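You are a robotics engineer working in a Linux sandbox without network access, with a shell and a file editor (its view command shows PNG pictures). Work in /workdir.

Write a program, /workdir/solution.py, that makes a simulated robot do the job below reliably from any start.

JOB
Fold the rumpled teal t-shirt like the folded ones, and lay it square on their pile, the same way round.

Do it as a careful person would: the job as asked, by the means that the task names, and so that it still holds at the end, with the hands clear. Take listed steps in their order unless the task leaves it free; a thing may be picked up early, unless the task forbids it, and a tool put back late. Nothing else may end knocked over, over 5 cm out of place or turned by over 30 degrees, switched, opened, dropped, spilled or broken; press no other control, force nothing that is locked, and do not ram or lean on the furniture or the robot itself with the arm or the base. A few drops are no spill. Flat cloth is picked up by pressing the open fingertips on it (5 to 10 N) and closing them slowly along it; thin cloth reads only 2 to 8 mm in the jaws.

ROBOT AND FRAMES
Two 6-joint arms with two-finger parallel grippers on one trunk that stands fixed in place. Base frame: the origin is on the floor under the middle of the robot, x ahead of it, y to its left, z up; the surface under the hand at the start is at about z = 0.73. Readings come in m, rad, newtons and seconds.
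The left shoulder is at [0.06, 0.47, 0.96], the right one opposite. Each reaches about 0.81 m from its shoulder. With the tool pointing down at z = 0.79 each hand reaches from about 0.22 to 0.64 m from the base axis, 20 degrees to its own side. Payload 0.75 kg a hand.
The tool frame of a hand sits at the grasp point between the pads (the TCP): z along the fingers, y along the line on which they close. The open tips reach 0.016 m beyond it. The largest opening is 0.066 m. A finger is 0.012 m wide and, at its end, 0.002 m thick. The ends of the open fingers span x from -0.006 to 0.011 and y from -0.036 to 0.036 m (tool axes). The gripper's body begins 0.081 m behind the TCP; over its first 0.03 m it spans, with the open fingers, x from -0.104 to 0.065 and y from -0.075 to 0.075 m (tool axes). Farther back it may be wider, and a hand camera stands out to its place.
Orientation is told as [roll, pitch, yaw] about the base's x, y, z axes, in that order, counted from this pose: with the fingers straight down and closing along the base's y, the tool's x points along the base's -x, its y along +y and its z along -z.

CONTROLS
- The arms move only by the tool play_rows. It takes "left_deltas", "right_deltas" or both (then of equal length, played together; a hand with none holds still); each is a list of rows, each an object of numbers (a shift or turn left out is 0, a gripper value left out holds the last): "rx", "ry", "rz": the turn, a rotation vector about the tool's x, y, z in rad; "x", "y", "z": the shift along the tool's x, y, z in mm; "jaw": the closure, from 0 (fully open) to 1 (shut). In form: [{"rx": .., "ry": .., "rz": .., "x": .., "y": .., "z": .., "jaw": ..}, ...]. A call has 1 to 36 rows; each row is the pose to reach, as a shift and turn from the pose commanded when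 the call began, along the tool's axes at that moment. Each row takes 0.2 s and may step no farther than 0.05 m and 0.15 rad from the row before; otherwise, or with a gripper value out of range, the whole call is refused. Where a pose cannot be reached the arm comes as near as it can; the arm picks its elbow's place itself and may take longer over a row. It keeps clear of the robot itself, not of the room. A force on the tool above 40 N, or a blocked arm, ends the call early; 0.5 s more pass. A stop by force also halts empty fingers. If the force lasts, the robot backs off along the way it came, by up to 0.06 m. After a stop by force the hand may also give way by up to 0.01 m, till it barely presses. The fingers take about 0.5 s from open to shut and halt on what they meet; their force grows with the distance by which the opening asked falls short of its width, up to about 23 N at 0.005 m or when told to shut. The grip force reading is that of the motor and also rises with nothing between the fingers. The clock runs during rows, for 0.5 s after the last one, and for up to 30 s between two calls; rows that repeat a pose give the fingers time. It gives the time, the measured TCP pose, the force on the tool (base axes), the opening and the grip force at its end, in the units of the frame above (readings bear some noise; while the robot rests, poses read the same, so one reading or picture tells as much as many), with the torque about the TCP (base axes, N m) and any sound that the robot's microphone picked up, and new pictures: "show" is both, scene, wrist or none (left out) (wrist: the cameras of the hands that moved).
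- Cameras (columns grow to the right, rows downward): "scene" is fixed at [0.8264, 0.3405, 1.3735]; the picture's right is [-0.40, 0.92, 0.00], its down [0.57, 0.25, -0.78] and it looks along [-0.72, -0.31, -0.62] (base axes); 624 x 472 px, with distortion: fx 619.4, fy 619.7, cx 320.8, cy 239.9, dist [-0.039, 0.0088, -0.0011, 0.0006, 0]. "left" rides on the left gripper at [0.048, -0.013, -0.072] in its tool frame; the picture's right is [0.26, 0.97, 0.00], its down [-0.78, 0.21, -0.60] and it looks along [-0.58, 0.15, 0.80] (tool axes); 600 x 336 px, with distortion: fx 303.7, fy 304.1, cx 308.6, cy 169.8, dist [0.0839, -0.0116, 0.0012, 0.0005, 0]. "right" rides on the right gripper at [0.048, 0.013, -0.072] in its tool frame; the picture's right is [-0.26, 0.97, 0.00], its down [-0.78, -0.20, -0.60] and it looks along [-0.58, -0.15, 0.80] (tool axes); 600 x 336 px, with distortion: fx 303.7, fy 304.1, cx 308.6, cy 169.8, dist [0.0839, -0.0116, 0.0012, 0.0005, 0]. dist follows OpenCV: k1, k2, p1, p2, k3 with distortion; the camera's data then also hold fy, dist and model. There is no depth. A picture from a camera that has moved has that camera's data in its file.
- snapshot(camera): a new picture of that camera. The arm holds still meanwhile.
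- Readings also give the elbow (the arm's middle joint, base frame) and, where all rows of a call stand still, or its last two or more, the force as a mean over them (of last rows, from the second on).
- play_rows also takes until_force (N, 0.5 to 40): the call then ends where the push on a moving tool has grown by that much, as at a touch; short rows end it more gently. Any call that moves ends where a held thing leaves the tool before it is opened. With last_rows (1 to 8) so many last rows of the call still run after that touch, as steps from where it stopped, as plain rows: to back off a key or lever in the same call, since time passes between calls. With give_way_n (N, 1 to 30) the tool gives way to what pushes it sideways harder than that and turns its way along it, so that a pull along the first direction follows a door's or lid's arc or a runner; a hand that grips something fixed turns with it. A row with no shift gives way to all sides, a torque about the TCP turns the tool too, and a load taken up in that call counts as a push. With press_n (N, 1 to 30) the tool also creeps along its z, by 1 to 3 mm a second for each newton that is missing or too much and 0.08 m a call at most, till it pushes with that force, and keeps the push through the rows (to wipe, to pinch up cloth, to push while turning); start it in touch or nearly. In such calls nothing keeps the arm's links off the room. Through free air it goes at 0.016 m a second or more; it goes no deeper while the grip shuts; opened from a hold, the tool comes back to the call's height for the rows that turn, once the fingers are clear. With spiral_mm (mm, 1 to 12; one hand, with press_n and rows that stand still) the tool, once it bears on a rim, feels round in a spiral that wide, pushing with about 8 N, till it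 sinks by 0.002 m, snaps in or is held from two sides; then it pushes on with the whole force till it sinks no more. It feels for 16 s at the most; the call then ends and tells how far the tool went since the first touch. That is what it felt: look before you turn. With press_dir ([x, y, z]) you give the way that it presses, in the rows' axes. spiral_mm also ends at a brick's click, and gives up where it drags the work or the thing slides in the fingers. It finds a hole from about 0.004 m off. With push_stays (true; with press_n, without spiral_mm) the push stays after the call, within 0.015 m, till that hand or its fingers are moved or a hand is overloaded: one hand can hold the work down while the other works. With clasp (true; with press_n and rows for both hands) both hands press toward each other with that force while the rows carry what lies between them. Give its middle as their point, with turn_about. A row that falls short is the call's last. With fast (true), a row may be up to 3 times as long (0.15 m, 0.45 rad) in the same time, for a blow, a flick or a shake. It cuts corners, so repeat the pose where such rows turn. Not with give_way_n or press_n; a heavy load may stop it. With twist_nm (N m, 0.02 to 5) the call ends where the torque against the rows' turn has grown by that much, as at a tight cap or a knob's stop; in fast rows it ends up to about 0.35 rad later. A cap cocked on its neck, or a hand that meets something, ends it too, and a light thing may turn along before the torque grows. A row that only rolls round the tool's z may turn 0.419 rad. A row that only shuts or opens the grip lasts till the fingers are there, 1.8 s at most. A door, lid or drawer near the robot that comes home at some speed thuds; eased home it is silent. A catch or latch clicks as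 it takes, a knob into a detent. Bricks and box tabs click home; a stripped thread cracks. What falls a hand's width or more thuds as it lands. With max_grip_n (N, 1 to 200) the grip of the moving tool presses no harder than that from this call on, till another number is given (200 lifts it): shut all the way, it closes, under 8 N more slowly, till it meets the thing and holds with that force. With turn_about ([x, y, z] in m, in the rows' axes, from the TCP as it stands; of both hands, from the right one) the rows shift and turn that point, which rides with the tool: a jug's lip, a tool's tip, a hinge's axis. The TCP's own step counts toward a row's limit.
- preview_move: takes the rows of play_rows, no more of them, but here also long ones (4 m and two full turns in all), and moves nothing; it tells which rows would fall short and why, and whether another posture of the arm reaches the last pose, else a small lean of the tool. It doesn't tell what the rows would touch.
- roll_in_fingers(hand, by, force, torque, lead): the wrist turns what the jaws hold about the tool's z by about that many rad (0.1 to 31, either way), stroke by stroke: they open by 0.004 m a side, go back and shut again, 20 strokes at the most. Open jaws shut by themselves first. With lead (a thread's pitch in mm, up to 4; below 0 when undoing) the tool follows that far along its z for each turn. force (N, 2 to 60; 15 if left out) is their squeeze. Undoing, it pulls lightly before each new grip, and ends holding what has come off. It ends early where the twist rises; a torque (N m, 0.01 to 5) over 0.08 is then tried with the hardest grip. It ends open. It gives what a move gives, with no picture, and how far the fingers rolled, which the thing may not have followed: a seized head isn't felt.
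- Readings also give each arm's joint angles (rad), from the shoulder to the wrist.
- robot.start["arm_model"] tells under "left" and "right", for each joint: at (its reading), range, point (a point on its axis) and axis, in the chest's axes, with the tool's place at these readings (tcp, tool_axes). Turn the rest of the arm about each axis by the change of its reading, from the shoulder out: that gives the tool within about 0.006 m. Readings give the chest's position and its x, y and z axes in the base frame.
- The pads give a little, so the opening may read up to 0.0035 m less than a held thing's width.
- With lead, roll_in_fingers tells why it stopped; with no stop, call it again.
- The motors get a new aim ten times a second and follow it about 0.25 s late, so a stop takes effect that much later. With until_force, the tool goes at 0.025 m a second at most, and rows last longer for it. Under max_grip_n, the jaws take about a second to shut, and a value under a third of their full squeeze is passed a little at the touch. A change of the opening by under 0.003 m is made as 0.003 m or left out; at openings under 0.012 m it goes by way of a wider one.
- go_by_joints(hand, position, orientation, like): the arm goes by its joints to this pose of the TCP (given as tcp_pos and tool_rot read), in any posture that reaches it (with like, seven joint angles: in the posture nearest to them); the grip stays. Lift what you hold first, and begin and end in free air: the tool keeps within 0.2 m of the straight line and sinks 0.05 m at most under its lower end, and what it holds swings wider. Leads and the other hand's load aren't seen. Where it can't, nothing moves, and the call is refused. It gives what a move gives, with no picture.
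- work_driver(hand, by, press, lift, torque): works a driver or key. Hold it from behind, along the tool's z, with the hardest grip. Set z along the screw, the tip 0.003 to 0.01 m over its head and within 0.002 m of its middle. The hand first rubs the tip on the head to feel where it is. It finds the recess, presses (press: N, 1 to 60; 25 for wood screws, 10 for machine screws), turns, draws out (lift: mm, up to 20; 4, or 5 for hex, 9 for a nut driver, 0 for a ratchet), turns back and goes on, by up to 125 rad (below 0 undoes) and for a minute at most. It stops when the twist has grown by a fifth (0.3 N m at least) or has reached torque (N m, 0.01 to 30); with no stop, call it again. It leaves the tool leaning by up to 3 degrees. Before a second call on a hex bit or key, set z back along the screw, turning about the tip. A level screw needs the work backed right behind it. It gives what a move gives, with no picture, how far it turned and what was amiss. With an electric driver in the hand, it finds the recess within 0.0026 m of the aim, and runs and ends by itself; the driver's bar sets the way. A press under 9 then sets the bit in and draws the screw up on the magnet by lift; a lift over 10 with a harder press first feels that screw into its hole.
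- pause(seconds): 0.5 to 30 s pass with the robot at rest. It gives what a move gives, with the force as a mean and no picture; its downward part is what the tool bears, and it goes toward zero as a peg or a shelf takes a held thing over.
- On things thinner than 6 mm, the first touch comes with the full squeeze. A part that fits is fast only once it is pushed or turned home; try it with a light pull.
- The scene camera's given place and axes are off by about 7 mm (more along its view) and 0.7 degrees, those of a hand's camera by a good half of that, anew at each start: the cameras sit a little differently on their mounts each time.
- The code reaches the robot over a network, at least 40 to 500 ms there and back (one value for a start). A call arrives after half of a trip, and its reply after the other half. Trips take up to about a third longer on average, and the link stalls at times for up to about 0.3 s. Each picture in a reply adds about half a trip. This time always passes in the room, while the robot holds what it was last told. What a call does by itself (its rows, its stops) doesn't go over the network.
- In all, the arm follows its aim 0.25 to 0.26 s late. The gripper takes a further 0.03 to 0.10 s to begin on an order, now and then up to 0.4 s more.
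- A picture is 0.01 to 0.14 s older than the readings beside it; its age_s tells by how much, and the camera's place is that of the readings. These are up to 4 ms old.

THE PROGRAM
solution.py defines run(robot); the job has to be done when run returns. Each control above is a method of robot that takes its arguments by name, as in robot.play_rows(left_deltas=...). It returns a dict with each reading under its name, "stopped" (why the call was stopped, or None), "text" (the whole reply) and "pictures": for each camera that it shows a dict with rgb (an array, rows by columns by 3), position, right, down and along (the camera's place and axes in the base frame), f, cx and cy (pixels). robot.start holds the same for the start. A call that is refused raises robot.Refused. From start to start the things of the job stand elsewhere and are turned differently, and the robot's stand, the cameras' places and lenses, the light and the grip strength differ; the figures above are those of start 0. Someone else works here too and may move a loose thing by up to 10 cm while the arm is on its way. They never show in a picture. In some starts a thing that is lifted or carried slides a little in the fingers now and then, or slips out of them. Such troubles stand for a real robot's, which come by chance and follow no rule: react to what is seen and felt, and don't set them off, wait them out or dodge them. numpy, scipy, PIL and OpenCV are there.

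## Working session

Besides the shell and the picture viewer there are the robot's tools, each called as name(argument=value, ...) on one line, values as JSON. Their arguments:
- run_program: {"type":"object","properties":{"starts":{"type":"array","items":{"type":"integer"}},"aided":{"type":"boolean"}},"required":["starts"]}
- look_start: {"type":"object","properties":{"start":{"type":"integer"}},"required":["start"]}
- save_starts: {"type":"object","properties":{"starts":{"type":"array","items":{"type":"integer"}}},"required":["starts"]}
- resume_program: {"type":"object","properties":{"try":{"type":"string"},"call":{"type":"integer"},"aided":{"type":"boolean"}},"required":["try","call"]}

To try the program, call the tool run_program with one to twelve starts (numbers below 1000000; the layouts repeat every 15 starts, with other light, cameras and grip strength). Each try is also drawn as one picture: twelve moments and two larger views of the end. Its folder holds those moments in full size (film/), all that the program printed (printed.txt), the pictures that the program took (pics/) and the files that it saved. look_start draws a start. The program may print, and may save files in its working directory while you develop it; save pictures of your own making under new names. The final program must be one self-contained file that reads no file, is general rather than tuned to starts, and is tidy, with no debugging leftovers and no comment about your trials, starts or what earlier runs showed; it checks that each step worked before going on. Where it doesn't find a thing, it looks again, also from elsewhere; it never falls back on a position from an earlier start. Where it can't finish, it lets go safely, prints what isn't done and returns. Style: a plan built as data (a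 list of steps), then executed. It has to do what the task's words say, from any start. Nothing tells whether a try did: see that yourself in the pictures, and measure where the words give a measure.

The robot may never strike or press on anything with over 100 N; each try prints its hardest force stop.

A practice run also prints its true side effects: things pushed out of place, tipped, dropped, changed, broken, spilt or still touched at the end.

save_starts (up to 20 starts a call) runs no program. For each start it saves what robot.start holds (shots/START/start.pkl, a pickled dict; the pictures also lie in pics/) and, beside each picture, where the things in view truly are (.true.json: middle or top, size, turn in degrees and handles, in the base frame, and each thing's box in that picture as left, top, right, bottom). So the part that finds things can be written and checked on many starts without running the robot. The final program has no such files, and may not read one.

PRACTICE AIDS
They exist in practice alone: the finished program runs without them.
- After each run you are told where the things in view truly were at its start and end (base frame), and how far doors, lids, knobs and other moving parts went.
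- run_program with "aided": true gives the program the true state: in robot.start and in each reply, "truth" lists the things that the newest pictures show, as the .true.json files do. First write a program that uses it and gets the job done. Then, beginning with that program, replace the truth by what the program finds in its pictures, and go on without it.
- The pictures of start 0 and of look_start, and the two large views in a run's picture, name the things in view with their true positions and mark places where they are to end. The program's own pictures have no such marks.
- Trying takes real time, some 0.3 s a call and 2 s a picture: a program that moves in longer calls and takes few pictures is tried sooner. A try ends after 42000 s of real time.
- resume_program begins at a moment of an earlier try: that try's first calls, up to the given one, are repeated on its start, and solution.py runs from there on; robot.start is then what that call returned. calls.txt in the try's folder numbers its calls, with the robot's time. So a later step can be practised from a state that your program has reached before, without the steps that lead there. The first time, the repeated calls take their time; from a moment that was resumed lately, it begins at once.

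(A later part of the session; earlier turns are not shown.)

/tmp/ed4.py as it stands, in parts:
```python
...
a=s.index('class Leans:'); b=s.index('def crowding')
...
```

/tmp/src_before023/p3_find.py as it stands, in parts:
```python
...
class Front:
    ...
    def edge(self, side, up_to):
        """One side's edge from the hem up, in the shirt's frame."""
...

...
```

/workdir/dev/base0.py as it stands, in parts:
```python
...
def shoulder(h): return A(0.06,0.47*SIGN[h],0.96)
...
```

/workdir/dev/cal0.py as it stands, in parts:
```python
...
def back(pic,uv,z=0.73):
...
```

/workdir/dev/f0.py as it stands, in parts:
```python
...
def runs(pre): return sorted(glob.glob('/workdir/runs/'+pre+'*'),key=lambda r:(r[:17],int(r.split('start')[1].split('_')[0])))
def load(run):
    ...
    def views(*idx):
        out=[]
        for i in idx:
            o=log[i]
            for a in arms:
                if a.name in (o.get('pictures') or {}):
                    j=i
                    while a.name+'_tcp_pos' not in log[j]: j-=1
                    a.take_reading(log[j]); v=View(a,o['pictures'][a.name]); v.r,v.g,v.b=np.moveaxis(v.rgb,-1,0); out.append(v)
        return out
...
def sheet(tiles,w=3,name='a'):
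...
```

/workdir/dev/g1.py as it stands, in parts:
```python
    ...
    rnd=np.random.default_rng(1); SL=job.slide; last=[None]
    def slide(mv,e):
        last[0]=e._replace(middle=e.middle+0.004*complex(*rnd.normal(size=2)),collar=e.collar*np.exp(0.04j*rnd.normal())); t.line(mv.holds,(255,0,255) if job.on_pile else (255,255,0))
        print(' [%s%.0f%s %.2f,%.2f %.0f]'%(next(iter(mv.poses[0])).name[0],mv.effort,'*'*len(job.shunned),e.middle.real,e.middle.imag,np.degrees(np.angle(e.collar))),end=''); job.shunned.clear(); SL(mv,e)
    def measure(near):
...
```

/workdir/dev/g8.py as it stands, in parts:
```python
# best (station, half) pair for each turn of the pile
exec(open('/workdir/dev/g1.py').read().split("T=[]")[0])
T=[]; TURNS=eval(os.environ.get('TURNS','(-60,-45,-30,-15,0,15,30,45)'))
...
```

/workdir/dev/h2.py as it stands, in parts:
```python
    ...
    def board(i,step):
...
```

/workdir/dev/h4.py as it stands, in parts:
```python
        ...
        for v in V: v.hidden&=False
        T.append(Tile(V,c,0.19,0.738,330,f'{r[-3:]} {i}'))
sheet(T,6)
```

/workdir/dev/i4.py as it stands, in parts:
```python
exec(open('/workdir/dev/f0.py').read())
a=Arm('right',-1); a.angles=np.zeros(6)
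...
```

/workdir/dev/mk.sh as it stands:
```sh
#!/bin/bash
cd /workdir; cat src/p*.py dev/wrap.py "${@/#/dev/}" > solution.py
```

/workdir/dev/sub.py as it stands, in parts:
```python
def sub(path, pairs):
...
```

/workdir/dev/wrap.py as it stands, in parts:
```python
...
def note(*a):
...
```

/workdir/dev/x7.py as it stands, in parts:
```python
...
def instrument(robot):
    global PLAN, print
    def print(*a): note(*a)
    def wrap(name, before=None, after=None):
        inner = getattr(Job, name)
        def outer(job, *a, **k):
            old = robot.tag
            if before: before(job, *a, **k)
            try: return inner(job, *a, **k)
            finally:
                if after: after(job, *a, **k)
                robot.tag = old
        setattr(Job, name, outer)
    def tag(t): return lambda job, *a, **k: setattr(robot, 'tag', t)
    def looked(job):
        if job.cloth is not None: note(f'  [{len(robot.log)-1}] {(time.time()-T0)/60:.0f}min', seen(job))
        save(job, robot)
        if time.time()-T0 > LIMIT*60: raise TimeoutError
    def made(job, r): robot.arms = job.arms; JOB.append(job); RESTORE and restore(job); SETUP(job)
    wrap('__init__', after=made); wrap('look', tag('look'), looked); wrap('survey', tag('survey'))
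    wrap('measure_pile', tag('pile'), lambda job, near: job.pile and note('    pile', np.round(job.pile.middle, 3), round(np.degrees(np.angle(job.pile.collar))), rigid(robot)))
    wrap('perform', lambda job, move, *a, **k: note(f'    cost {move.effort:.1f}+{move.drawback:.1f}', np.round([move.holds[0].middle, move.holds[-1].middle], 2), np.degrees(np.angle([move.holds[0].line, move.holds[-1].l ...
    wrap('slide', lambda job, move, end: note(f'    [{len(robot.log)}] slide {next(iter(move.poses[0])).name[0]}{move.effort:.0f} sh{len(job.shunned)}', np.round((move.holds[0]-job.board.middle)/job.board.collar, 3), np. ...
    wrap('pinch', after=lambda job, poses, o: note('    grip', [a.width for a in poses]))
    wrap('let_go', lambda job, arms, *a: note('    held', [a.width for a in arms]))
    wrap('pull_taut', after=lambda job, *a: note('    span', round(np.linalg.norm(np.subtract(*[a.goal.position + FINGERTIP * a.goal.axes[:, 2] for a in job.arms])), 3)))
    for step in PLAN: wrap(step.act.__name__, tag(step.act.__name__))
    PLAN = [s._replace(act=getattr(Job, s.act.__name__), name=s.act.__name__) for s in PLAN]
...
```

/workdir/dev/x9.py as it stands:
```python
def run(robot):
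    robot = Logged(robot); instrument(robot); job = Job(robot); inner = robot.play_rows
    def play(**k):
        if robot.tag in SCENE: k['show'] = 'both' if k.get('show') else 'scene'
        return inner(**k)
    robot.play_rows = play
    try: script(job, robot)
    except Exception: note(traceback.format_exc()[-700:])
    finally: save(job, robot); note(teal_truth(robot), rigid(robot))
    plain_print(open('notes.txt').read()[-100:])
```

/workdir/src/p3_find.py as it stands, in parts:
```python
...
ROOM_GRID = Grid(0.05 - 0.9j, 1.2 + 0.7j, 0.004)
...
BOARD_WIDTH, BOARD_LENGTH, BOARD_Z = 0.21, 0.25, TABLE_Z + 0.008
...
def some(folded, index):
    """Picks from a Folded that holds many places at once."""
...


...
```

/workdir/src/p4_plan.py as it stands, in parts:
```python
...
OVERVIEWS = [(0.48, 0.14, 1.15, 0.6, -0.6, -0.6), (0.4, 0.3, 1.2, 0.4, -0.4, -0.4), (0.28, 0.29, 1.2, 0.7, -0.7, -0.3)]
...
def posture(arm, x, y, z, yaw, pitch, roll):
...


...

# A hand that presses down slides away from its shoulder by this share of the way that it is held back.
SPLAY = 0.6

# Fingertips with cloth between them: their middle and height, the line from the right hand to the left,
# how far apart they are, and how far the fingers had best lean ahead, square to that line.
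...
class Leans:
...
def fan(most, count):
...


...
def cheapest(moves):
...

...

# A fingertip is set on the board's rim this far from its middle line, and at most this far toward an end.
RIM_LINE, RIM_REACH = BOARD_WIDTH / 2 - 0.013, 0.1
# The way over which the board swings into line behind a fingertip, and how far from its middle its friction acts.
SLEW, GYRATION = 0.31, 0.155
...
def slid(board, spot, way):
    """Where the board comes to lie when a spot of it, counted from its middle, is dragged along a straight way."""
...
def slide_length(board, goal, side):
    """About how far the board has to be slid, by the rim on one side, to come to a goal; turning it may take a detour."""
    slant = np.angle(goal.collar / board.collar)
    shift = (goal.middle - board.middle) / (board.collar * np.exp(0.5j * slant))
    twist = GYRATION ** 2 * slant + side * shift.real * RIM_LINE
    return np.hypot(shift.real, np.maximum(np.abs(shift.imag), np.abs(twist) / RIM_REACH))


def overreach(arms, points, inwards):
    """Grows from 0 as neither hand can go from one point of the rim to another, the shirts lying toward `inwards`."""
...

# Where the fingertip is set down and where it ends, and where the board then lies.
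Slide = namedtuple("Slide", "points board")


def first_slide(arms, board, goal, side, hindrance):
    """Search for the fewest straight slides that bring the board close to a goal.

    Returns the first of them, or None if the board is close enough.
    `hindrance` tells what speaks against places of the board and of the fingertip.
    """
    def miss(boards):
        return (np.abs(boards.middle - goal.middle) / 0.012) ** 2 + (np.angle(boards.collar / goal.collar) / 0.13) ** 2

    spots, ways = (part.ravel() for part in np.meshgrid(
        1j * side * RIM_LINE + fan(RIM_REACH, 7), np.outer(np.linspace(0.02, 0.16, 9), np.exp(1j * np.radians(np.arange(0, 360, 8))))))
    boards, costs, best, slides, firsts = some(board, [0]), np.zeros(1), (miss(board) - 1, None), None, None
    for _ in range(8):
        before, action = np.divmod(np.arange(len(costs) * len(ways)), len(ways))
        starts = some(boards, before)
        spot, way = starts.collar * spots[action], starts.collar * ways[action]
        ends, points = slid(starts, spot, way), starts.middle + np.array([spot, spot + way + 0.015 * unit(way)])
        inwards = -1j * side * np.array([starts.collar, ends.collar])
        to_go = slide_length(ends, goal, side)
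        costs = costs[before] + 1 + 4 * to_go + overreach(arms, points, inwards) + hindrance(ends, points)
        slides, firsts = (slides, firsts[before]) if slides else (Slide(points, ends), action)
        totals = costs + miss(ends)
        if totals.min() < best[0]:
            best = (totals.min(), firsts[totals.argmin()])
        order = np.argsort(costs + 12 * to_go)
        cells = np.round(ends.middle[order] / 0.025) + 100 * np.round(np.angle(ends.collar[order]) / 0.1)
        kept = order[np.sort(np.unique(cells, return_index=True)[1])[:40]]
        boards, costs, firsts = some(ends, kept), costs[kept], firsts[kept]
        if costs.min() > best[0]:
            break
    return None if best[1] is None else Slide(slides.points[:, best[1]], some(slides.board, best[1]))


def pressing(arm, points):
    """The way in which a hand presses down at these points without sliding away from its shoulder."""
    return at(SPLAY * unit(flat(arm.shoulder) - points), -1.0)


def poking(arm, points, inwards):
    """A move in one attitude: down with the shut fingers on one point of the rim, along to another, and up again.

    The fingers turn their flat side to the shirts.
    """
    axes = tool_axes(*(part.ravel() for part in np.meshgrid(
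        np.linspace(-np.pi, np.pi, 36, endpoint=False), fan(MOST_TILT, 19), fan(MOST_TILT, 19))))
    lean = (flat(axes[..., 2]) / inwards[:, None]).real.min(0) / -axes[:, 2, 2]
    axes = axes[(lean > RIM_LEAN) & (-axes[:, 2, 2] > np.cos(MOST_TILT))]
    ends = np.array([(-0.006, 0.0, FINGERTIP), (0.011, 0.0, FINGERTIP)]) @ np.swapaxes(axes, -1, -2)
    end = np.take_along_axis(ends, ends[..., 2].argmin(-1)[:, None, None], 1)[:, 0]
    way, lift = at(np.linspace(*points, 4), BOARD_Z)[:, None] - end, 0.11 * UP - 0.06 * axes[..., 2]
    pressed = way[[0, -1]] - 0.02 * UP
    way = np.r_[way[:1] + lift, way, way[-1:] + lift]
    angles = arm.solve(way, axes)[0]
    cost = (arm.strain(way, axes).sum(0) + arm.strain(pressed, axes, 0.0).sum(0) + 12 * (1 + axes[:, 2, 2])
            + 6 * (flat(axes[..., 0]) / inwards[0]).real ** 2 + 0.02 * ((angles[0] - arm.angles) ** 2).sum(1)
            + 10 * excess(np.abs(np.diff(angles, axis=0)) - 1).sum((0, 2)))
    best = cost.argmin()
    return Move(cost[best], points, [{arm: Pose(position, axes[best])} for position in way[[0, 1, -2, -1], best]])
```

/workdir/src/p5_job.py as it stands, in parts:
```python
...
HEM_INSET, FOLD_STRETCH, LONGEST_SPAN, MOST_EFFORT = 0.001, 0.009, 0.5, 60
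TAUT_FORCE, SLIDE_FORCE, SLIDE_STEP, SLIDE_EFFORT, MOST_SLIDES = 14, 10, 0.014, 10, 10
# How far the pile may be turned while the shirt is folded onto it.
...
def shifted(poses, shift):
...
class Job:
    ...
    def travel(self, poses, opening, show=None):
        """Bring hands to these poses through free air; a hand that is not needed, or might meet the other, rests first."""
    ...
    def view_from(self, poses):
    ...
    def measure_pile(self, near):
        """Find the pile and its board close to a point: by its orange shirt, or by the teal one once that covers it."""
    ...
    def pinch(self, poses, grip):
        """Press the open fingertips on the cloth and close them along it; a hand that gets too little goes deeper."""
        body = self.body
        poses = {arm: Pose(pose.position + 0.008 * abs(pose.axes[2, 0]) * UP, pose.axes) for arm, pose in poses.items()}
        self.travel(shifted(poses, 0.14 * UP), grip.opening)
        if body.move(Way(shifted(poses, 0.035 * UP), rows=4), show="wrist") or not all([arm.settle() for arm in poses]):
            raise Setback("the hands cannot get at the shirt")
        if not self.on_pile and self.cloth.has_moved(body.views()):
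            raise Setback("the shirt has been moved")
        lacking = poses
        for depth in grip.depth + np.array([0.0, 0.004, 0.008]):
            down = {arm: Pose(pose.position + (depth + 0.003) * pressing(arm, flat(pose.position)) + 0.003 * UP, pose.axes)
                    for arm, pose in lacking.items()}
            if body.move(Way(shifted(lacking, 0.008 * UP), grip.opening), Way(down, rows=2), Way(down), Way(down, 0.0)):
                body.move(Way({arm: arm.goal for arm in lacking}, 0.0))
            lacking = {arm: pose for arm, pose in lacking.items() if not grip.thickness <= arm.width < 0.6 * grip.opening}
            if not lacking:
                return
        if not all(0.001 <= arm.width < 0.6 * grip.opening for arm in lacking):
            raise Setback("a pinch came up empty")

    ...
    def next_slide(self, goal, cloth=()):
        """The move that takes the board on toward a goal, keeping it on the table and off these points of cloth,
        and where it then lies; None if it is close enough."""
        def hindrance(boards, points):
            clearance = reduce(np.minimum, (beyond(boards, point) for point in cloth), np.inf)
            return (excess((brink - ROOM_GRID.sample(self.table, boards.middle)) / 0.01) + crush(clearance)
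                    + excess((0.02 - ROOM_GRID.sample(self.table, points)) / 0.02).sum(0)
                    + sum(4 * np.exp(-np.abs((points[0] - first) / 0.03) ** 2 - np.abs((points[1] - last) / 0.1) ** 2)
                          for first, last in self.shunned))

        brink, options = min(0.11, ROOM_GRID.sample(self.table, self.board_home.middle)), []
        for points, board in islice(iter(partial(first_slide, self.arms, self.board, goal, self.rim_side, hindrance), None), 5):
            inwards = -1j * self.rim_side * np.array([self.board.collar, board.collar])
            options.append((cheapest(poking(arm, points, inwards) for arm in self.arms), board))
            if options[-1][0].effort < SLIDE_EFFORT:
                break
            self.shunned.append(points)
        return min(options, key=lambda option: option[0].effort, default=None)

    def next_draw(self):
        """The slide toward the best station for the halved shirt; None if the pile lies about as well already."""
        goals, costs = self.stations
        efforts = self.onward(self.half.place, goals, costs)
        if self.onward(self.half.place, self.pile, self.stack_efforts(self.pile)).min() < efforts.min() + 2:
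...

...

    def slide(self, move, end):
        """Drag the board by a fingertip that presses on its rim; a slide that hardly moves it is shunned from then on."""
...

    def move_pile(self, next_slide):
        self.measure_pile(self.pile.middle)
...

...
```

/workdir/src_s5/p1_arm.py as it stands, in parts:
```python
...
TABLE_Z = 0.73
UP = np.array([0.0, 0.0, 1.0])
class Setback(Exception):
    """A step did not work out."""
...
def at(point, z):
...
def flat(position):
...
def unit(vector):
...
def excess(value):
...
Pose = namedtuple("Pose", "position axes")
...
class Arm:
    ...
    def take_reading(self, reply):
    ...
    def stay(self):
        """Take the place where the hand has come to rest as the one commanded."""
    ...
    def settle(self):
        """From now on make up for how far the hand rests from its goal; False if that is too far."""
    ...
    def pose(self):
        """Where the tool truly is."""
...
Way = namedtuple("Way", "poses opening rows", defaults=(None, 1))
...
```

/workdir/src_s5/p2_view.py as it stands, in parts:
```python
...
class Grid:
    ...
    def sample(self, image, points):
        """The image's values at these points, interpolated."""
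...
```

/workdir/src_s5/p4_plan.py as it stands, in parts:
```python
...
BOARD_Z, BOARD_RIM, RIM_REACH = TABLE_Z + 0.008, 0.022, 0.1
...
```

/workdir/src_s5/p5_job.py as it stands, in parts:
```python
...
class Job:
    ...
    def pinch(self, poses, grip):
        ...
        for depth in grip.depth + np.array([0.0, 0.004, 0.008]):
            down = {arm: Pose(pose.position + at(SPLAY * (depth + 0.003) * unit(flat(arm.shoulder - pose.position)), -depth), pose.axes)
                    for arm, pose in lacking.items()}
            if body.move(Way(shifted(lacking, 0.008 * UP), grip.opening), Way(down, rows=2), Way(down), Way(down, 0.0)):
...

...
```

```bash
cd /workdir; grep -h "slide\|pile" runs/034_start*/notes.txt | cut -c1-150; python dev/h3.py 034 2>&1 | cut -c1-215
```

```text
    pile (0.764-0.241j) 50 b[0.772, -0.23]-42 o[0.772, -0.237]-40
    [5] slide r1 sh0 (-0.067+0.092j) (-0.043+0.055j) -> (0.712-0.227j) 49
    pile (0.718-0.239j) 52 b[0.719, -0.227]-40 o[0.725, -0.234]-39
    [13] slide r2 sh0 0.092j (-0.079+0.136j) -> (0.584-0.19j) 61
    pile (0.619-0.205j) 55 b[0.616, -0.193]-33 o[0.626, -0.2]-35
    [21] slide r1 sh0 (0.067+0.092j) (0.006+0.175j) -> (0.504-0.091j) 70
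    pile (0.536-0.103j) 72 b[0.53, -0.095]-17 o[0.542, -0.098]-18
    [29] slide r1 sh0 (-0.067+0.092j) (-0.016-0.157j) -> (0.638-0.115j) 94
    pile (0.667-0.124j) 88 b[0.653, -0.121]-2 o[0.672, -0.12]-2
    pile (0.775-0.379j) 48 b[0.781, -0.368]-44 o[0.781, -0.375]-43
    [5] slide r1 sh0 (-0.1+0.092j) (-0.066+0.162j) -> (0.628-0.331j) 35
    pile (0.703-0.371j) 37 b[0.702, -0.36]-55 o[0.707, -0.368]-53
    [13] slide r1 sh0 (-0.1+0.092j) (-0.066+0.162j) -> (0.559-0.295j) 25
    pile (0.692-0.371j) 36 b[0.697, -0.359]-57 o[0.701, -0.367]-55
    [23] slide r1 sh1 (-0.033+0.092j) (-0.087+0.152j) -> (0.554-0.281j) 37
    pile (0.677-0.36j) 36 b[0.679, -0.348]-56 o[0.684, -0.357]-54
    [33] slide r1 sh2 (-0.067+0.092j) (0.006+0.175j) -> (0.576-0.239j) 20
    pile (0.597-0.28j) 20 b[0.599, -0.267]-71 o[0.603, -0.278]-69
    pile (0.37-0.309j) 2 b[0.375, -0.305]-90 o[0.37, -0.31]-89
    [5] slide r2 sh0 (-0.067+0.092j) (0.061+0.126j) -> (0.4-0.209j) -18
    pile (0.406-0.202j) -14 b[0.411, -0.201]-105 o[0.405, -0.204]-104
    [13] slide l1 sh0 (-0.1+0.092j) (0.038+0.079j) -> (0.436-0.159j) -28
    pile (0.431-0.163j) -25 b[0.436, -0.161]-116 o[0.429, -0.165]-114
    [23] slide l1 sh0 (-0.1+0.092j) (-0.013-0.122j) -> (0.416-0.229j) -9
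    pile (0.408-0.245j) -10 b[0.412, -0.239]-103 o[0.407, -0.246]-101
    [33] slide l1 sh0 (-0.1+0.092j) (0.038+0.117j) -> (0.434-0.162j) -29
    pile (0.43-0.155j) -27 b[0.434, -0.152]-117 o[0.427, -0.158]-115
105
  5 r  ( -73  109   9) ( -69   95   0) ( -59   90  -1) | way  -44   55 | board  -33   41   2 | shirt   -5   -5 >   -2   -9   1 | z  0.35 -0.38 x -0.93 -0.04 F [18.5, 5.9, 16.1]
 13 r  (  -4  106  12) (  -4   94   0) (  -1  101  -1) | way  -79  136 | board  -40  101   7 | shirt   -2   -9 >   -0  -12  -2 | z  0.43 -0.41 x -0.89 -0.02 F [20.3, 4.7, 23.5]
 21 r  (  58  106   2) (  66   96   1) (  86   87  -1) | way    6  175 | board   35  126  16 | shirt   -0  -12 >    1  -12  -1 | z  0.37 -0.39 x -0.93 -0.06 F [5.4, -11.8, 27.9]
 29 r  ( -67  106  17) ( -66   95   0) ( -56   84  -0) | way  -16 -157 | board   11 -125  15 | shirt    1  -12 >    2  -19   0 | z  0.11 -0.39 x -0.99  0.02 F [-15.5, -4.8, 15.9]
112
  5 r  (-119  110   7) (-118   93   0) (-147  140  -8) | way  -64  163 | board  -49   62 -11 | shirt   -5   -5 >   -0   -9   2 | z  0.08 -0.39 x -1.00 -0.08 F [22.5, -2.8, 16.0]
 13 r  (-106  103   2) (-100   94   0) (-166  213  -8) | way  -66  162 | board   -4    4  -2 | shirt   -0   -9 >   -1   -9   2 | z  0.07 -0.40 x -0.99 -0.09 F [22.0, -7.5, 20.5]
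 23 r  ( -39  105   8) ( -38   95   0) ( -69  160  -4) | way  -87  152 | board   -9   19   1 | shirt   -1   -9 >   -1  -10   2 | z  0.13 -0.42 x -0.99  0.04 F [-11.4, -6.3, 4.3]
 33 r  ( -68  103  11) ( -68   92   2) ( -69  117  -8) | way    5  175 | board  -21  112 -15 | shirt   -1  -10 >    0  -12   2 | z  0.00 -0.39 x -1.00  0.07 F [-5.0, -16.7, 14.3]
113
  5 r  ( -61  106  17) ( -64   93   1) ( -62   96  -0) | way   60  126 | board   36  104 -15 | shirt   -5   -5 >   -5   -4   1 | z  0.22 -0.43 x -0.97  0.00 F [-10.3, -20.0, 19.1]
 13 l  (-112  108   6) (-114   95   1) (-107   78  -1) | way   39   78 | board   14   45 -11 | shirt   -5   -4 >   -5   -7   2 | z -0.00 -0.41 x -1.00  0.09 F [3.7, -18.7, 16.9]
 23 l  ( -97  102  16) (-100   95   1) ( -78   77  -1) | way  -13 -122 | board   13  -81  13 | shirt   -5   -7 >   -3   -8   2 | z  0.39 -0.37 x -0.92 -0.14 F [-3.9, 23.2, 23.2]
 33 l  ( -97   98  17) (-100   93  -0) ( -81   71  -1) | way   37  117 | board    2   90 -14 | shirt   -3   -8 >   -4   -9   2 | z  0.20 -0.49 x -0.98 -0.06 F [4.3, -17.8, 15.8]
```

```bash
cd /workdir; cat > dev/y.py <<'E'
SCENE = ()
def script(job, robot):
    body = job.body
    job.view_from({a: posture(a, *OVERVIEWS[-1]) for a in job.arms})
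    job.measure_pile(job.pile.middle)
    move, end = job.next_slide(job.board._replace(middle=0.45-0.24j, collar=np.exp(1j * np.radians(-20))))
    above, first, last, away = move.poses
    arm, aside = next(iter(first)), at(0.015j * job.rim_side * job.board.collar, 0.0)
    job.travel(above, 0.0)
    body.move(Way(shifted(first, aside + 0.012 * UP), rows=10), Way(shifted(first, 0.5 * aside + 0.008 * UP))); arm.settle()
    body.move(Way(shifted(first, 0.005 * UP)), Way(first), show='both')
    opt = lambda: dict(press_n=10, press_dir=(-arm.command.axes[2]).tolist(), push_stays=True, show='both')
    body.move(Way(first, rows=8), **opt())
    for k in range(1, 6):
        body.move(Way(shifted(first, k * 0.12 * (last[arm].position - first[arm].position)), rows=2), **opt())
E
bash dev/mk.sh x7.py x9.py y.py
```

```text
(no output)
```

run_program(starts=[112,109], aided=true)

```text
start 112: the program ran to its end; ended at 32 s after 13 calls; force stops 0; side effects: none; picture: runs/035_start112/film.png
truly, at the start (base frame, m): small teal t-shirt middle [0.47, -0.016, 0.762], its own corners (two of the hem, then the upper outer ends) [[0.445, -0.091, 0.731], [0.464, -0.021, 0.731], [0.58, -0.005, 0.731], [0.378, -0.039, 0.731]], the middle of its top edge [0.521, 0.054, 0.735], 21% lying open
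truly, at the end (base frame, m): small teal t-shirt middle [0.47, -0.016, 0.762], its own corners (two of the hem, then the upper outer ends) [[0.445, -0.091, 0.731], [0.464, -0.021, 0.731], [0.58, -0.005, 0.731], [0.378, -0.039, 0.731]], the middle of its top edge [0.521, 0.054, 0.735], 21% lying open; linen board middle [0.775, -0.368, 0.734], turned -46.0 degrees; folded yellow t-shirt middle [0.783, -0.366, 0.748], turned -47.0 degrees; folded orange t-shirt middle [0.778, -0.375, 0.769], turned -45.0 degrees
47, 0.733]], 'top_z': 0.841, 'neck': [0.521, 0.054, 0.735]} b[0.775, -0.368]-46 o[0.778, -0.375]-45

start 109: the program ran to its end; ended at 38 s after 13 calls; force stops 0; side effects: pile board was pushed out of place; pile board is still touched; picture: runs/035_start109/film.png
truly, at the start (base frame, m): small teal t-shirt middle [0.448, -0.013, 0.762], its own corners (two of the hem, then the upper outer ends) [[0.386, -0.063, 0.731], [0.441, -0.014, 0.731], [0.546, -0.064, 0.731], [0.359, 0.017, 0.731]], the middle of its top edge [0.529, 0.017, 0.735], 21% lying open
truly, at the end (base frame, m): small teal t-shirt middle [0.448, -0.013, 0.762], its own corners (two of the hem, then the upper outer ends) [[0.386, -0.063, 0.731], [0.441, -0.014, 0.731], [0.546, -0.064, 0.731], [0.359, 0.017, 0.731]], the middle of its top edge [0.529, 0.017, 0.735], 21% lying open; linen board middle [0.728, -0.346, 0.734], turned -53.0 degrees; folded yellow t-shirt middle [0.739, -0.348, 0.748], turned -54.0 degrees; folded orange t-shirt middle [0.73, -0.353, 0.769], turned -51.0 degrees
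026, 0.733]], 'top_z': 0.841, 'neck': [0.529, 0.017, 0.735]} b[0.728, -0.346]-53 o[0.73, -0.353]-51
```

```bash
cd /workdir; cat > dev/i5.py <<'E'
exec(open('/workdir/dev/f0.py').read())
T=[]
for r in runs(sys.argv[1]):
    log,arms,views=load(r); a=arms[1]
    for i in range(len(log)-7,len(log)):
        o=log[i]; a.take_reading(o); p=a.pose(); tip=p.position+p.axes@np.array([0.0025,0,0.016])
        t=[t for t in o['truth'] if 'board' in t['name']]
        if t:
            t=t[0]; c,w=complex(*t['centre'][:2]),1j*np.exp(1j*np.radians(t['yaw'])); l=(flat(tip)-c)/w
            print(r[-3:],i,'tip',np.round([l.real*1e3,l.imag*1e3,(tip[2]-0.738)*1e3]),'board',t['centre'],t['yaw'],'F',o['right_ft_force'],o['right_moment'],'tilt %.2f'%np.arccos(-p.axes[2,2]))
        im=o['pictures']['right']['rgb'][60:336,160:440,::-1].copy(); cv2.putText(im,f'{r[-3:]} {i}',(5,18),0,0.55,(255,255,255),2); T.append(im)
sheet(T,7)
E
python dev/i5.py 035
```

```text
109 7 tip [-103.   90.    2.] board [0.794, -0.349, 0.734] -46.0 F [-17.1, -5.8, 5.6] [-0.06, -0.04, -0.01] tilt 0.37
109 8 tip [-101.   88.    2.] board [0.794, -0.349, 0.734] -46.0 F [-16.4, -4.0, 15.4] [-0.14, 0.32, -0.21] tilt 0.38
109 9 tip [-105.   90.    2.] board [0.787, -0.349, 0.734] -47.0 F [18.4, 4.0, 9.0] [-0.1, 0.2, -0.1] tilt 0.39
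109 10 tip [-105.   93.    3.] board [0.773, -0.349, 0.734] -48.0 F [17.3, 2.9, 11.6] [-0.15, 0.16, -0.12] tilt 0.40
109 11 tip [-108.   95.    2.] board [0.759, -0.348, 0.734] -50.0 F [17.1, 2.4, 13.3] [-0.17, 0.13, -0.13] tilt 0.41
109 12 tip [-109.  100.    3.] board [0.743, -0.347, 0.734] -51.0 F [16.5, 2.4, 13.0] [-0.19, 0.18, -0.09] tilt 0.41
109 13 tip [-113.  103.    3.] board [0.728, -0.346, 0.734] -53.0 F [15.9, 1.5, 14.1] [-0.17, 0.09, -0.12] tilt 0.40
112 7 tip [-77.  93.  -0.] board [0.781, -0.368, 0.734] -44.0 F [-22.0, -6.4, 5.0] [0.02, -0.15, 0.04] tilt 0.36
112 8 tip [-74.  91.  -0.] board [0.781, -0.368, 0.734] -44.0 F [-17.0, -3.6, 12.2] [-0.16, 0.36, -0.12] tilt 0.38
112 9 tip [-77.  96.   0.] board [0.778, -0.368, 0.734] -45.0 F [20.2, 3.2, 7.9] [-0.16, 0.18, -0.05] tilt 0.40
112 10 tip [-84. 116.  -8.] board [0.775, -0.368, 0.734] -46.0 F [12.6, 1.1, 7.0] [-0.18, 0.17, -0.06] tilt 0.39
112 11 tip [-88. 125.  -8.] board [0.775, -0.368, 0.734] -46.0 F [22.7, 0.4, 9.8] [-0.29, 0.09, 0.05] tilt 0.40
112 12 tip [-93. 141.  -7.] board [0.775, -0.368, 0.734] -46.0 F [21.3, -1.0, 10.6] [-0.31, 0.05, 0.0] tilt 0.41
112 13 tip [-98. 159.  -8.] board [0.775, -0.368, 0.734] -46.0 F [20.7, -1.5, 12.2] [-0.28, 0.16, 0.02] tilt 0.41
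```

View /workdir/viz/a.png

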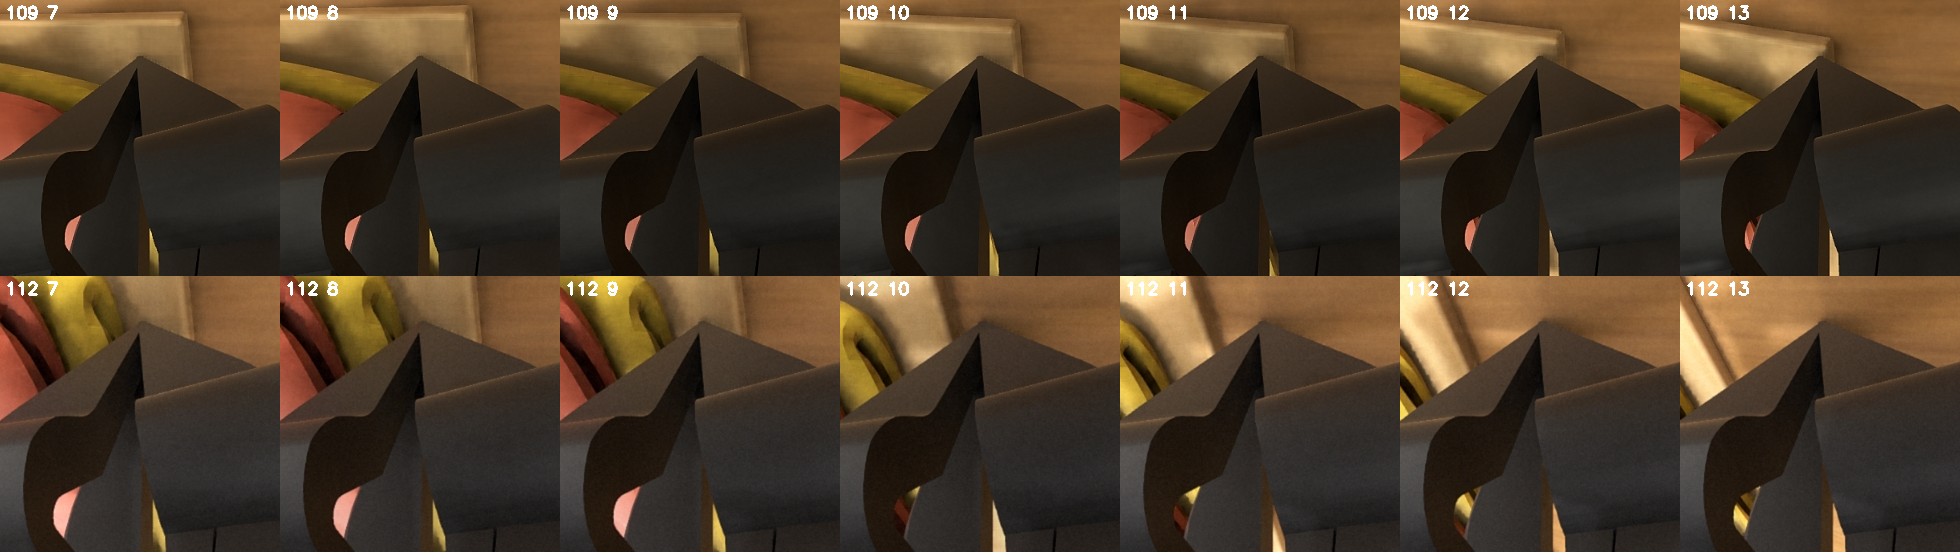

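```bash
cd /workdir; cat > /tmp/e.py <<'E'
exec(open('/workdir/dev/sub.py').read())
sub('p4_plan.py',[('''# A fingertip is set on the board's rim this far from its middle line, and at most this far toward an end.
RIM_LINE, RIM_REACH = BOARD_WIDTH / 2 - 0.013, 0.1
''','''# The board is dragged outward by a fingertip on its rim, where a slip does no harm, and pushed inward by its edge.
# For each: how far from its middle line and how high it is touched, the run-up, the downward force and the way per row.
Touch = namedtuple("Touch", "line z run_up force step")
DRAG, PUSH = Touch(BOARD_WIDTH / 2 - 0.014, BOARD_Z, 0.0, 12, 0.028), Touch(BOARD_WIDTH / 2 + 0.002, TABLE_Z, 0.011, 8, 0.016)
# How far toward an end it may be touched, and how far from square to its edge it may be pushed.
RIM_REACH, PUSH_CONE = 0.1, 0.55
'''),
('''side * shift.real * RIM_LINE''','''side * shift.real * BOARD_WIDTH / 2'''),
('''# Where the fingertip is set down and where it ends, and where the board then lies.
Slide = namedtuple("Slide", "points board")
''','''# Where the fingertip is set down and where it ends, how it touches, and where the board then lies.
Slide = namedtuple("Slide", "points touch board")
'''),
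('''    spots, ways = (part.ravel() for part in np.meshgrid(
        1j * side * RIM_LINE + fan(RIM_REACH, 7), np.outer(np.linspace(0.02, 0.16, 9), np.exp(1j * np.radians(np.arange(0, 360, 8))))))
    boards, costs, best, slides, firsts = some(board, [0]), np.zeros(1), (miss(board) - 1, None), None, None
''','''    places, lengths, bearings = (part.ravel() for part in np.meshgrid(
        fan(RIM_REACH, 7), np.linspace(0.02, 0.16, 9), np.r_[fan(PUSH_CONE, 11), np.pi + fan(1.65, 25)]))
    pushed, ways = bearings < 1, -1j * side * lengths * np.exp(1j * bearings)
    spots, run_ups = places + 1j * side * np.where(pushed, PUSH.line, DRAG.line), np.where(pushed, PUSH.run_up, DRAG.run_up)
    boards, costs, best, slides, firsts = some(board, [0]), np.zeros(1), (miss(board) - 1, None), None, None
'''),
('''        ends, points = slid(starts, spot, way), starts.middle + np.array([spot, spot + way + 0.015 * unit(way)])
''','''        ends = slid(starts, spot, way)
        points = starts.middle + spot + np.array([-run_ups[action] * unit(way), way + 0.012 * unit(way)])
'''),
('''        costs = costs[before] + 1 + 4 * to_go + overreach(arms, points, inwards) + hindrance(ends, points)
        slides, firsts = (slides, firsts[before]) if slides else (Slide(points, ends), action)
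''','''        costs = (costs[before] + 1 + 4 * to_go + overreach(arms, points, inwards) + hindrance(ends, points)
                 + pushed[action] * excess((np.abs(np.angle(way / inwards[1])) - PUSH_CONE) / 0.12))
        slides, firsts = (slides, firsts[before]) if slides else ((points, ends), action)
'''),
('''    return None if best[1] is None else Slide(slides.points[:, best[1]], some(slides.board, best[1]))
''','''    first = best[1]
    return None if first is None else Slide(slides[0][:, first], PUSH if pushed[first] else DRAG, some(slides[1], first))
'''),
('''def poking(arm, points, inwards):''','''def poking(arm, points, z, inwards):'''),
('''at(np.linspace(*points, 4), BOARD_Z)''','''at(np.linspace(*points, 4), z)'''),
('''def pressing(arm, points):
    """The way in which a hand presses down at these points without sliding away from its shoulder."""
    return at(SPLAY * unit(flat(arm.shoulder) - points), -1.0)


''',''),
('''# A hand that presses down slides away from its shoulder by this share of the way that it is held back.
SPLAY = 0.6

''',''),
])
s=open('/workdir/src/p5_job.py').read()
a,b=s.index("        brink, options = min"),s.index("    def next_draw")
s=s[:a]+'''        brink, options = min(0.11, ROOM_GRID.sample(self.table, self.board_home.middle)), []
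        for slide in islice(iter(partial(first_slide, self.arms, self.board, goal, self.rim_side, hindrance), None), 5):
            inwards = -1j * self.rim_side * np.array([self.board.collar, slide.board.collar])
            options.append((slide, cheapest(poking(arm, slide.points, slide.touch.z, inwards) for arm in self.arms)))
            if options[-1][1].effort < SLIDE_EFFORT:
                break
            self.shunned.append(slide.points)
        return min(options, key=lambda option: option[1].effort, default=None)

'''+s[b:]
a,b=s.index("    def slide(self"),s.index("    def move_pile")
s=s[:a]+'''    def slide(self, slide, move):
        """Press a fingertip down and take the board along; a slide that hardly moves it is shunned from then on."""
        body, start, touch, (above, first, last, away) = self.body, self.board, slide.touch, move.poses
        arm, aside = next(iter(first)), at(0.015j * self.rim_side * start.collar, 0.0)
        self.travel(above, 0.0)
        if (body.move(Way(shifted(first, aside + 0.012 * UP), rows=10), Way(shifted(first, 0.5 * aside + 0.008 * UP)))
                or not arm.settle() or body.move(Way(shifted(first, 0.005 * UP)), Way(first))):
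            self.shunned.append(slide.points)
            raise Setback("the hand cannot get at the board")
        self.pile_moved = True
        body.move(Way(first, rows=8), Way(last, rows=int(abs(slide.points[1] - slide.points[0]) / touch.step) + 1),
                  press_n=touch.force, press_dir=(-arm.command.axes[2]).tolist())
        rest = {arm: arm.pose()}
        away = shifted(rest, away[arm].position - last[arm].position)
        body.move(Way(shifted(away, -0.09 * UP)), Way(shifted(away, 0.03 * UP)), Way(away, rows=2))
        arm.stay()
        self.measure_pile(slide.board.middle)
        if slide_length(start, self.board, self.rim_side) < 0.25 * slide_length(start, slide.board, self.rim_side):
            self.shunned.append(slide.points)

'''+s[b:]
open('/workdir/src/p5_job.py','w').write(s)
sub('p5_job.py',[('''TAUT_FORCE, SLIDE_FORCE, SLIDE_STEP, SLIDE_EFFORT, MOST_SLIDES = 14, 10, 0.014, 10, 10''','''# A hand that presses down slides away from its shoulder by this share of the way that it is held back.
SPLAY = 0.6
TAUT_FORCE, SLIDE_EFFORT, MOST_SLIDES = 14, 10, 12'''),
('''            down = {arm: Pose(pose.position + (depth + 0.003) * pressing(arm, flat(pose.position)) + 0.003 * UP, pose.axes)
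''','''            down = {arm: Pose(pose.position + at(SPLAY * (depth + 0.003) * unit(flat(arm.shoulder - pose.position)), -depth), pose.axes)
'''),
('''        """The move that takes the board on toward a goal, keeping it on the table and off these points of cloth,
        and where it then lies; None if it is close enough."""''','''        """The slide that takes the board on toward a goal, keeping it on the table and off these points of cloth,
        and the hand's move for it; None if the board is close enough."""''')])
def rep(f,pairs):
    s=open(f).read()
    for a,b in pairs:
        assert a in s,(f,a); s=s.replace(a,b)
    open(f,'w').write(s)
rep('/workdir/dev/x7.py',[("lambda job, move, end: note(f'    [{len(robot.log)}] slide {","lambda job, sl, move: note(f'    [{len(robot.log)}] slide {\"P\" if sl.touch is PUSH else \"D\"}{"),("np.round(end.middle, 3), round(np.degrees(np.angle(end.collar)))","np.round(sl.board.middle, 3), round(np.degrees(np.angle(sl.board.collar)))")])
rep('/workdir/dev/g1.py',[("    def slide(mv,e):\n","    def slide(sl,mv):\n        e=sl.board\n"),("SL(mv,e)","SL(sl,mv)"),("(next(iter(mv.poses[0])).name[0],mv.effort,'*'","('PD'[sl.touch is DRAG]+next(iter(mv.poses[0])).name[0],mv.effort,'*'")])
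E
python /tmp/e.py && time bash dev/g1.sh 105 106 107 108 109 112 113 116
```

```text
105 eff 2.2  2.9+5 (5s)  2.0+0 (8s)  0.3+15 (35s)
     [Dr2 0.62,-0.17 48] [Dr2 0.55,-0.12 58] [Pr1 0.64,-0.16 85] [Dr2 0.52,-0.14 108] clear 0.039  8.1+0 (2s)  0.5+0 (1s)
     [Pr1 0.67,-0.18 98] [Dr1 0.60,-0.14 74] [Pr2 0.68,-0.24 68] [Pr2 0.74,-0.25 61] [Dr1 0.70,-0.21 48] [Pr1 0.76,-0.23 49] home True 0.007  bad 0 t 337 mem 391
106 eff 0.4  0.7+0 (4s)  1.1+0 (7s)  0.6+5 (31s)
     [Dr1 0.35,-0.22 -11] [Dl3 0.44,-0.20 -39] clear 0.030  3.1+0 (1s)  0.4+0 (1s)
     [Pl2 0.40,-0.25 -21] [Pr2 0.38,-0.36 6] [Dr2 0.43,-0.35 -4] home True 0.002  bad 0 t 221 mem 408
107 eff 0.1  0.3+0 (4s)  1.1+0 (7s)  1.0+7 (31s)
     [Dr1 0.40,-0.36 -14] [Dr1 0.41,-0.24 -25] [Dr2 0.37,-0.18 -15] [Dl1 0.43,-0.20 -29] [Dl2 0.47,-0.21 -37] clear 0.031  1.3+0 (1s)  0.6+0 (1s)
     [Pl2 0.43,-0.25 -23] [Pr2 0.41,-0.39 -8] [Pr1 0.37,-0.50 2] home True 0.006  bad 0 t 268 mem 415
108 eff 0.0  0.4+0 (4s)  1.1+0 (7s)  0.9+7 (32s)
     [Dr1 0.37,-0.37 -11] [Dr2 0.39,-0.22 -27] [Dl2 0.44,-0.21 -43] clear 0.033  1.2+0 (1s)  0.5+0 (0s)
     [Pl2 0.40,-0.26 -27] [Pr1 0.40,-0.41 -17] [Pr1 0.41,-0.51 -2] home True 0.006  bad 0 t 238 mem 416
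109 eff 1.0  1.4+7 (5s)  2.0+0 (9s)  1.7+13 (34s)
     [Dr1 0.64,-0.34 43] [Dr1 0.52,-0.27 25] [Dr1 0.44,-0.17 10] [Pr2 0.46,-0.21 3] [Dl1 0.47,-0.17 -6] clear 0.038  48.6+19 (1s)   BAD row left 12 [ 0.347 -0.242  0.819] [-1.22  1.25  0.64  0.79  0.17 -2.32] 0.591
  2.6+0 (1s)
     [Dl4 0.36,-0.10 10] [Dl2* 0.48,-0.02 1] [Pl3 0.55,-0.14 17] [Pr2 0.67,-0.24 23] [Pr1 0.78,-0.33 38] [Pr1 0.80,-0.35 44] home True 0.009  bad 6 t 334 mem 391
112 eff 5.2  5.8+8 (4s)  1.6+0 (8s)  1.8+13 (35s)
     [Dr1 0.63,-0.33 35] [Dr1 0.50,-0.25 23] [Dr1 0.44,-0.18 11] [Pr2 0.46,-0.22 5] [Dr1 0.45,-0.18 -2] [Pr2 0.46,-0.21 -5] [Dl1 0.47,-0.18 -15] clear 0.031  22.7+10 (1s)   BAD row left 11 [ 0.337 -0.24   0.813] [-1.22  1.24  0.61  0.3   0.27 -0.76] 0.593
  1.9+0 (1s)
     [Pl1 0.46,-0.21 -6] [Dr3 0.42,-0.15 11] [Pr1 0.51,-0.26 22] [Pr1 0.62,-0.33 36] [Pr1 0.75,-0.40 54] [Dr1 0.77,-0.38 49] home True 0.012  bad 4 t 367 mem 408
113 eff 2.3  2.7+0 (4s)  1.1+0 (7s)  0.7+4 (32s)
     [Dr1 0.40,-0.23 -19] [Dl2 0.45,-0.19 -38] clear 0.045  3.2+0 (1s)  0.4+0 (1s)
     [Pl2 0.40,-0.26 -16] [Pr1 0.38,-0.31 0] home True 0.010  bad 0 t 200 mem 415
116 eff 91.1  0.6+4 (0s)  0.2+0 (4s)  1.3+0 (7s)  0.9+4 (31s)
     [Dr1 0.41,-0.21 -14] [Dl1 0.44,-0.16 -29] clear 0.043  5.4+1 (1s)  0.4+0 (0s)
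     [Pl1 0.41,-0.24 -8] [Pr1 0.44,-0.31 -2] home True 0.004  bad 0 t 240 mem 417
real	3m41.783s
user	6m16.741s
sys	0m27.113s
```

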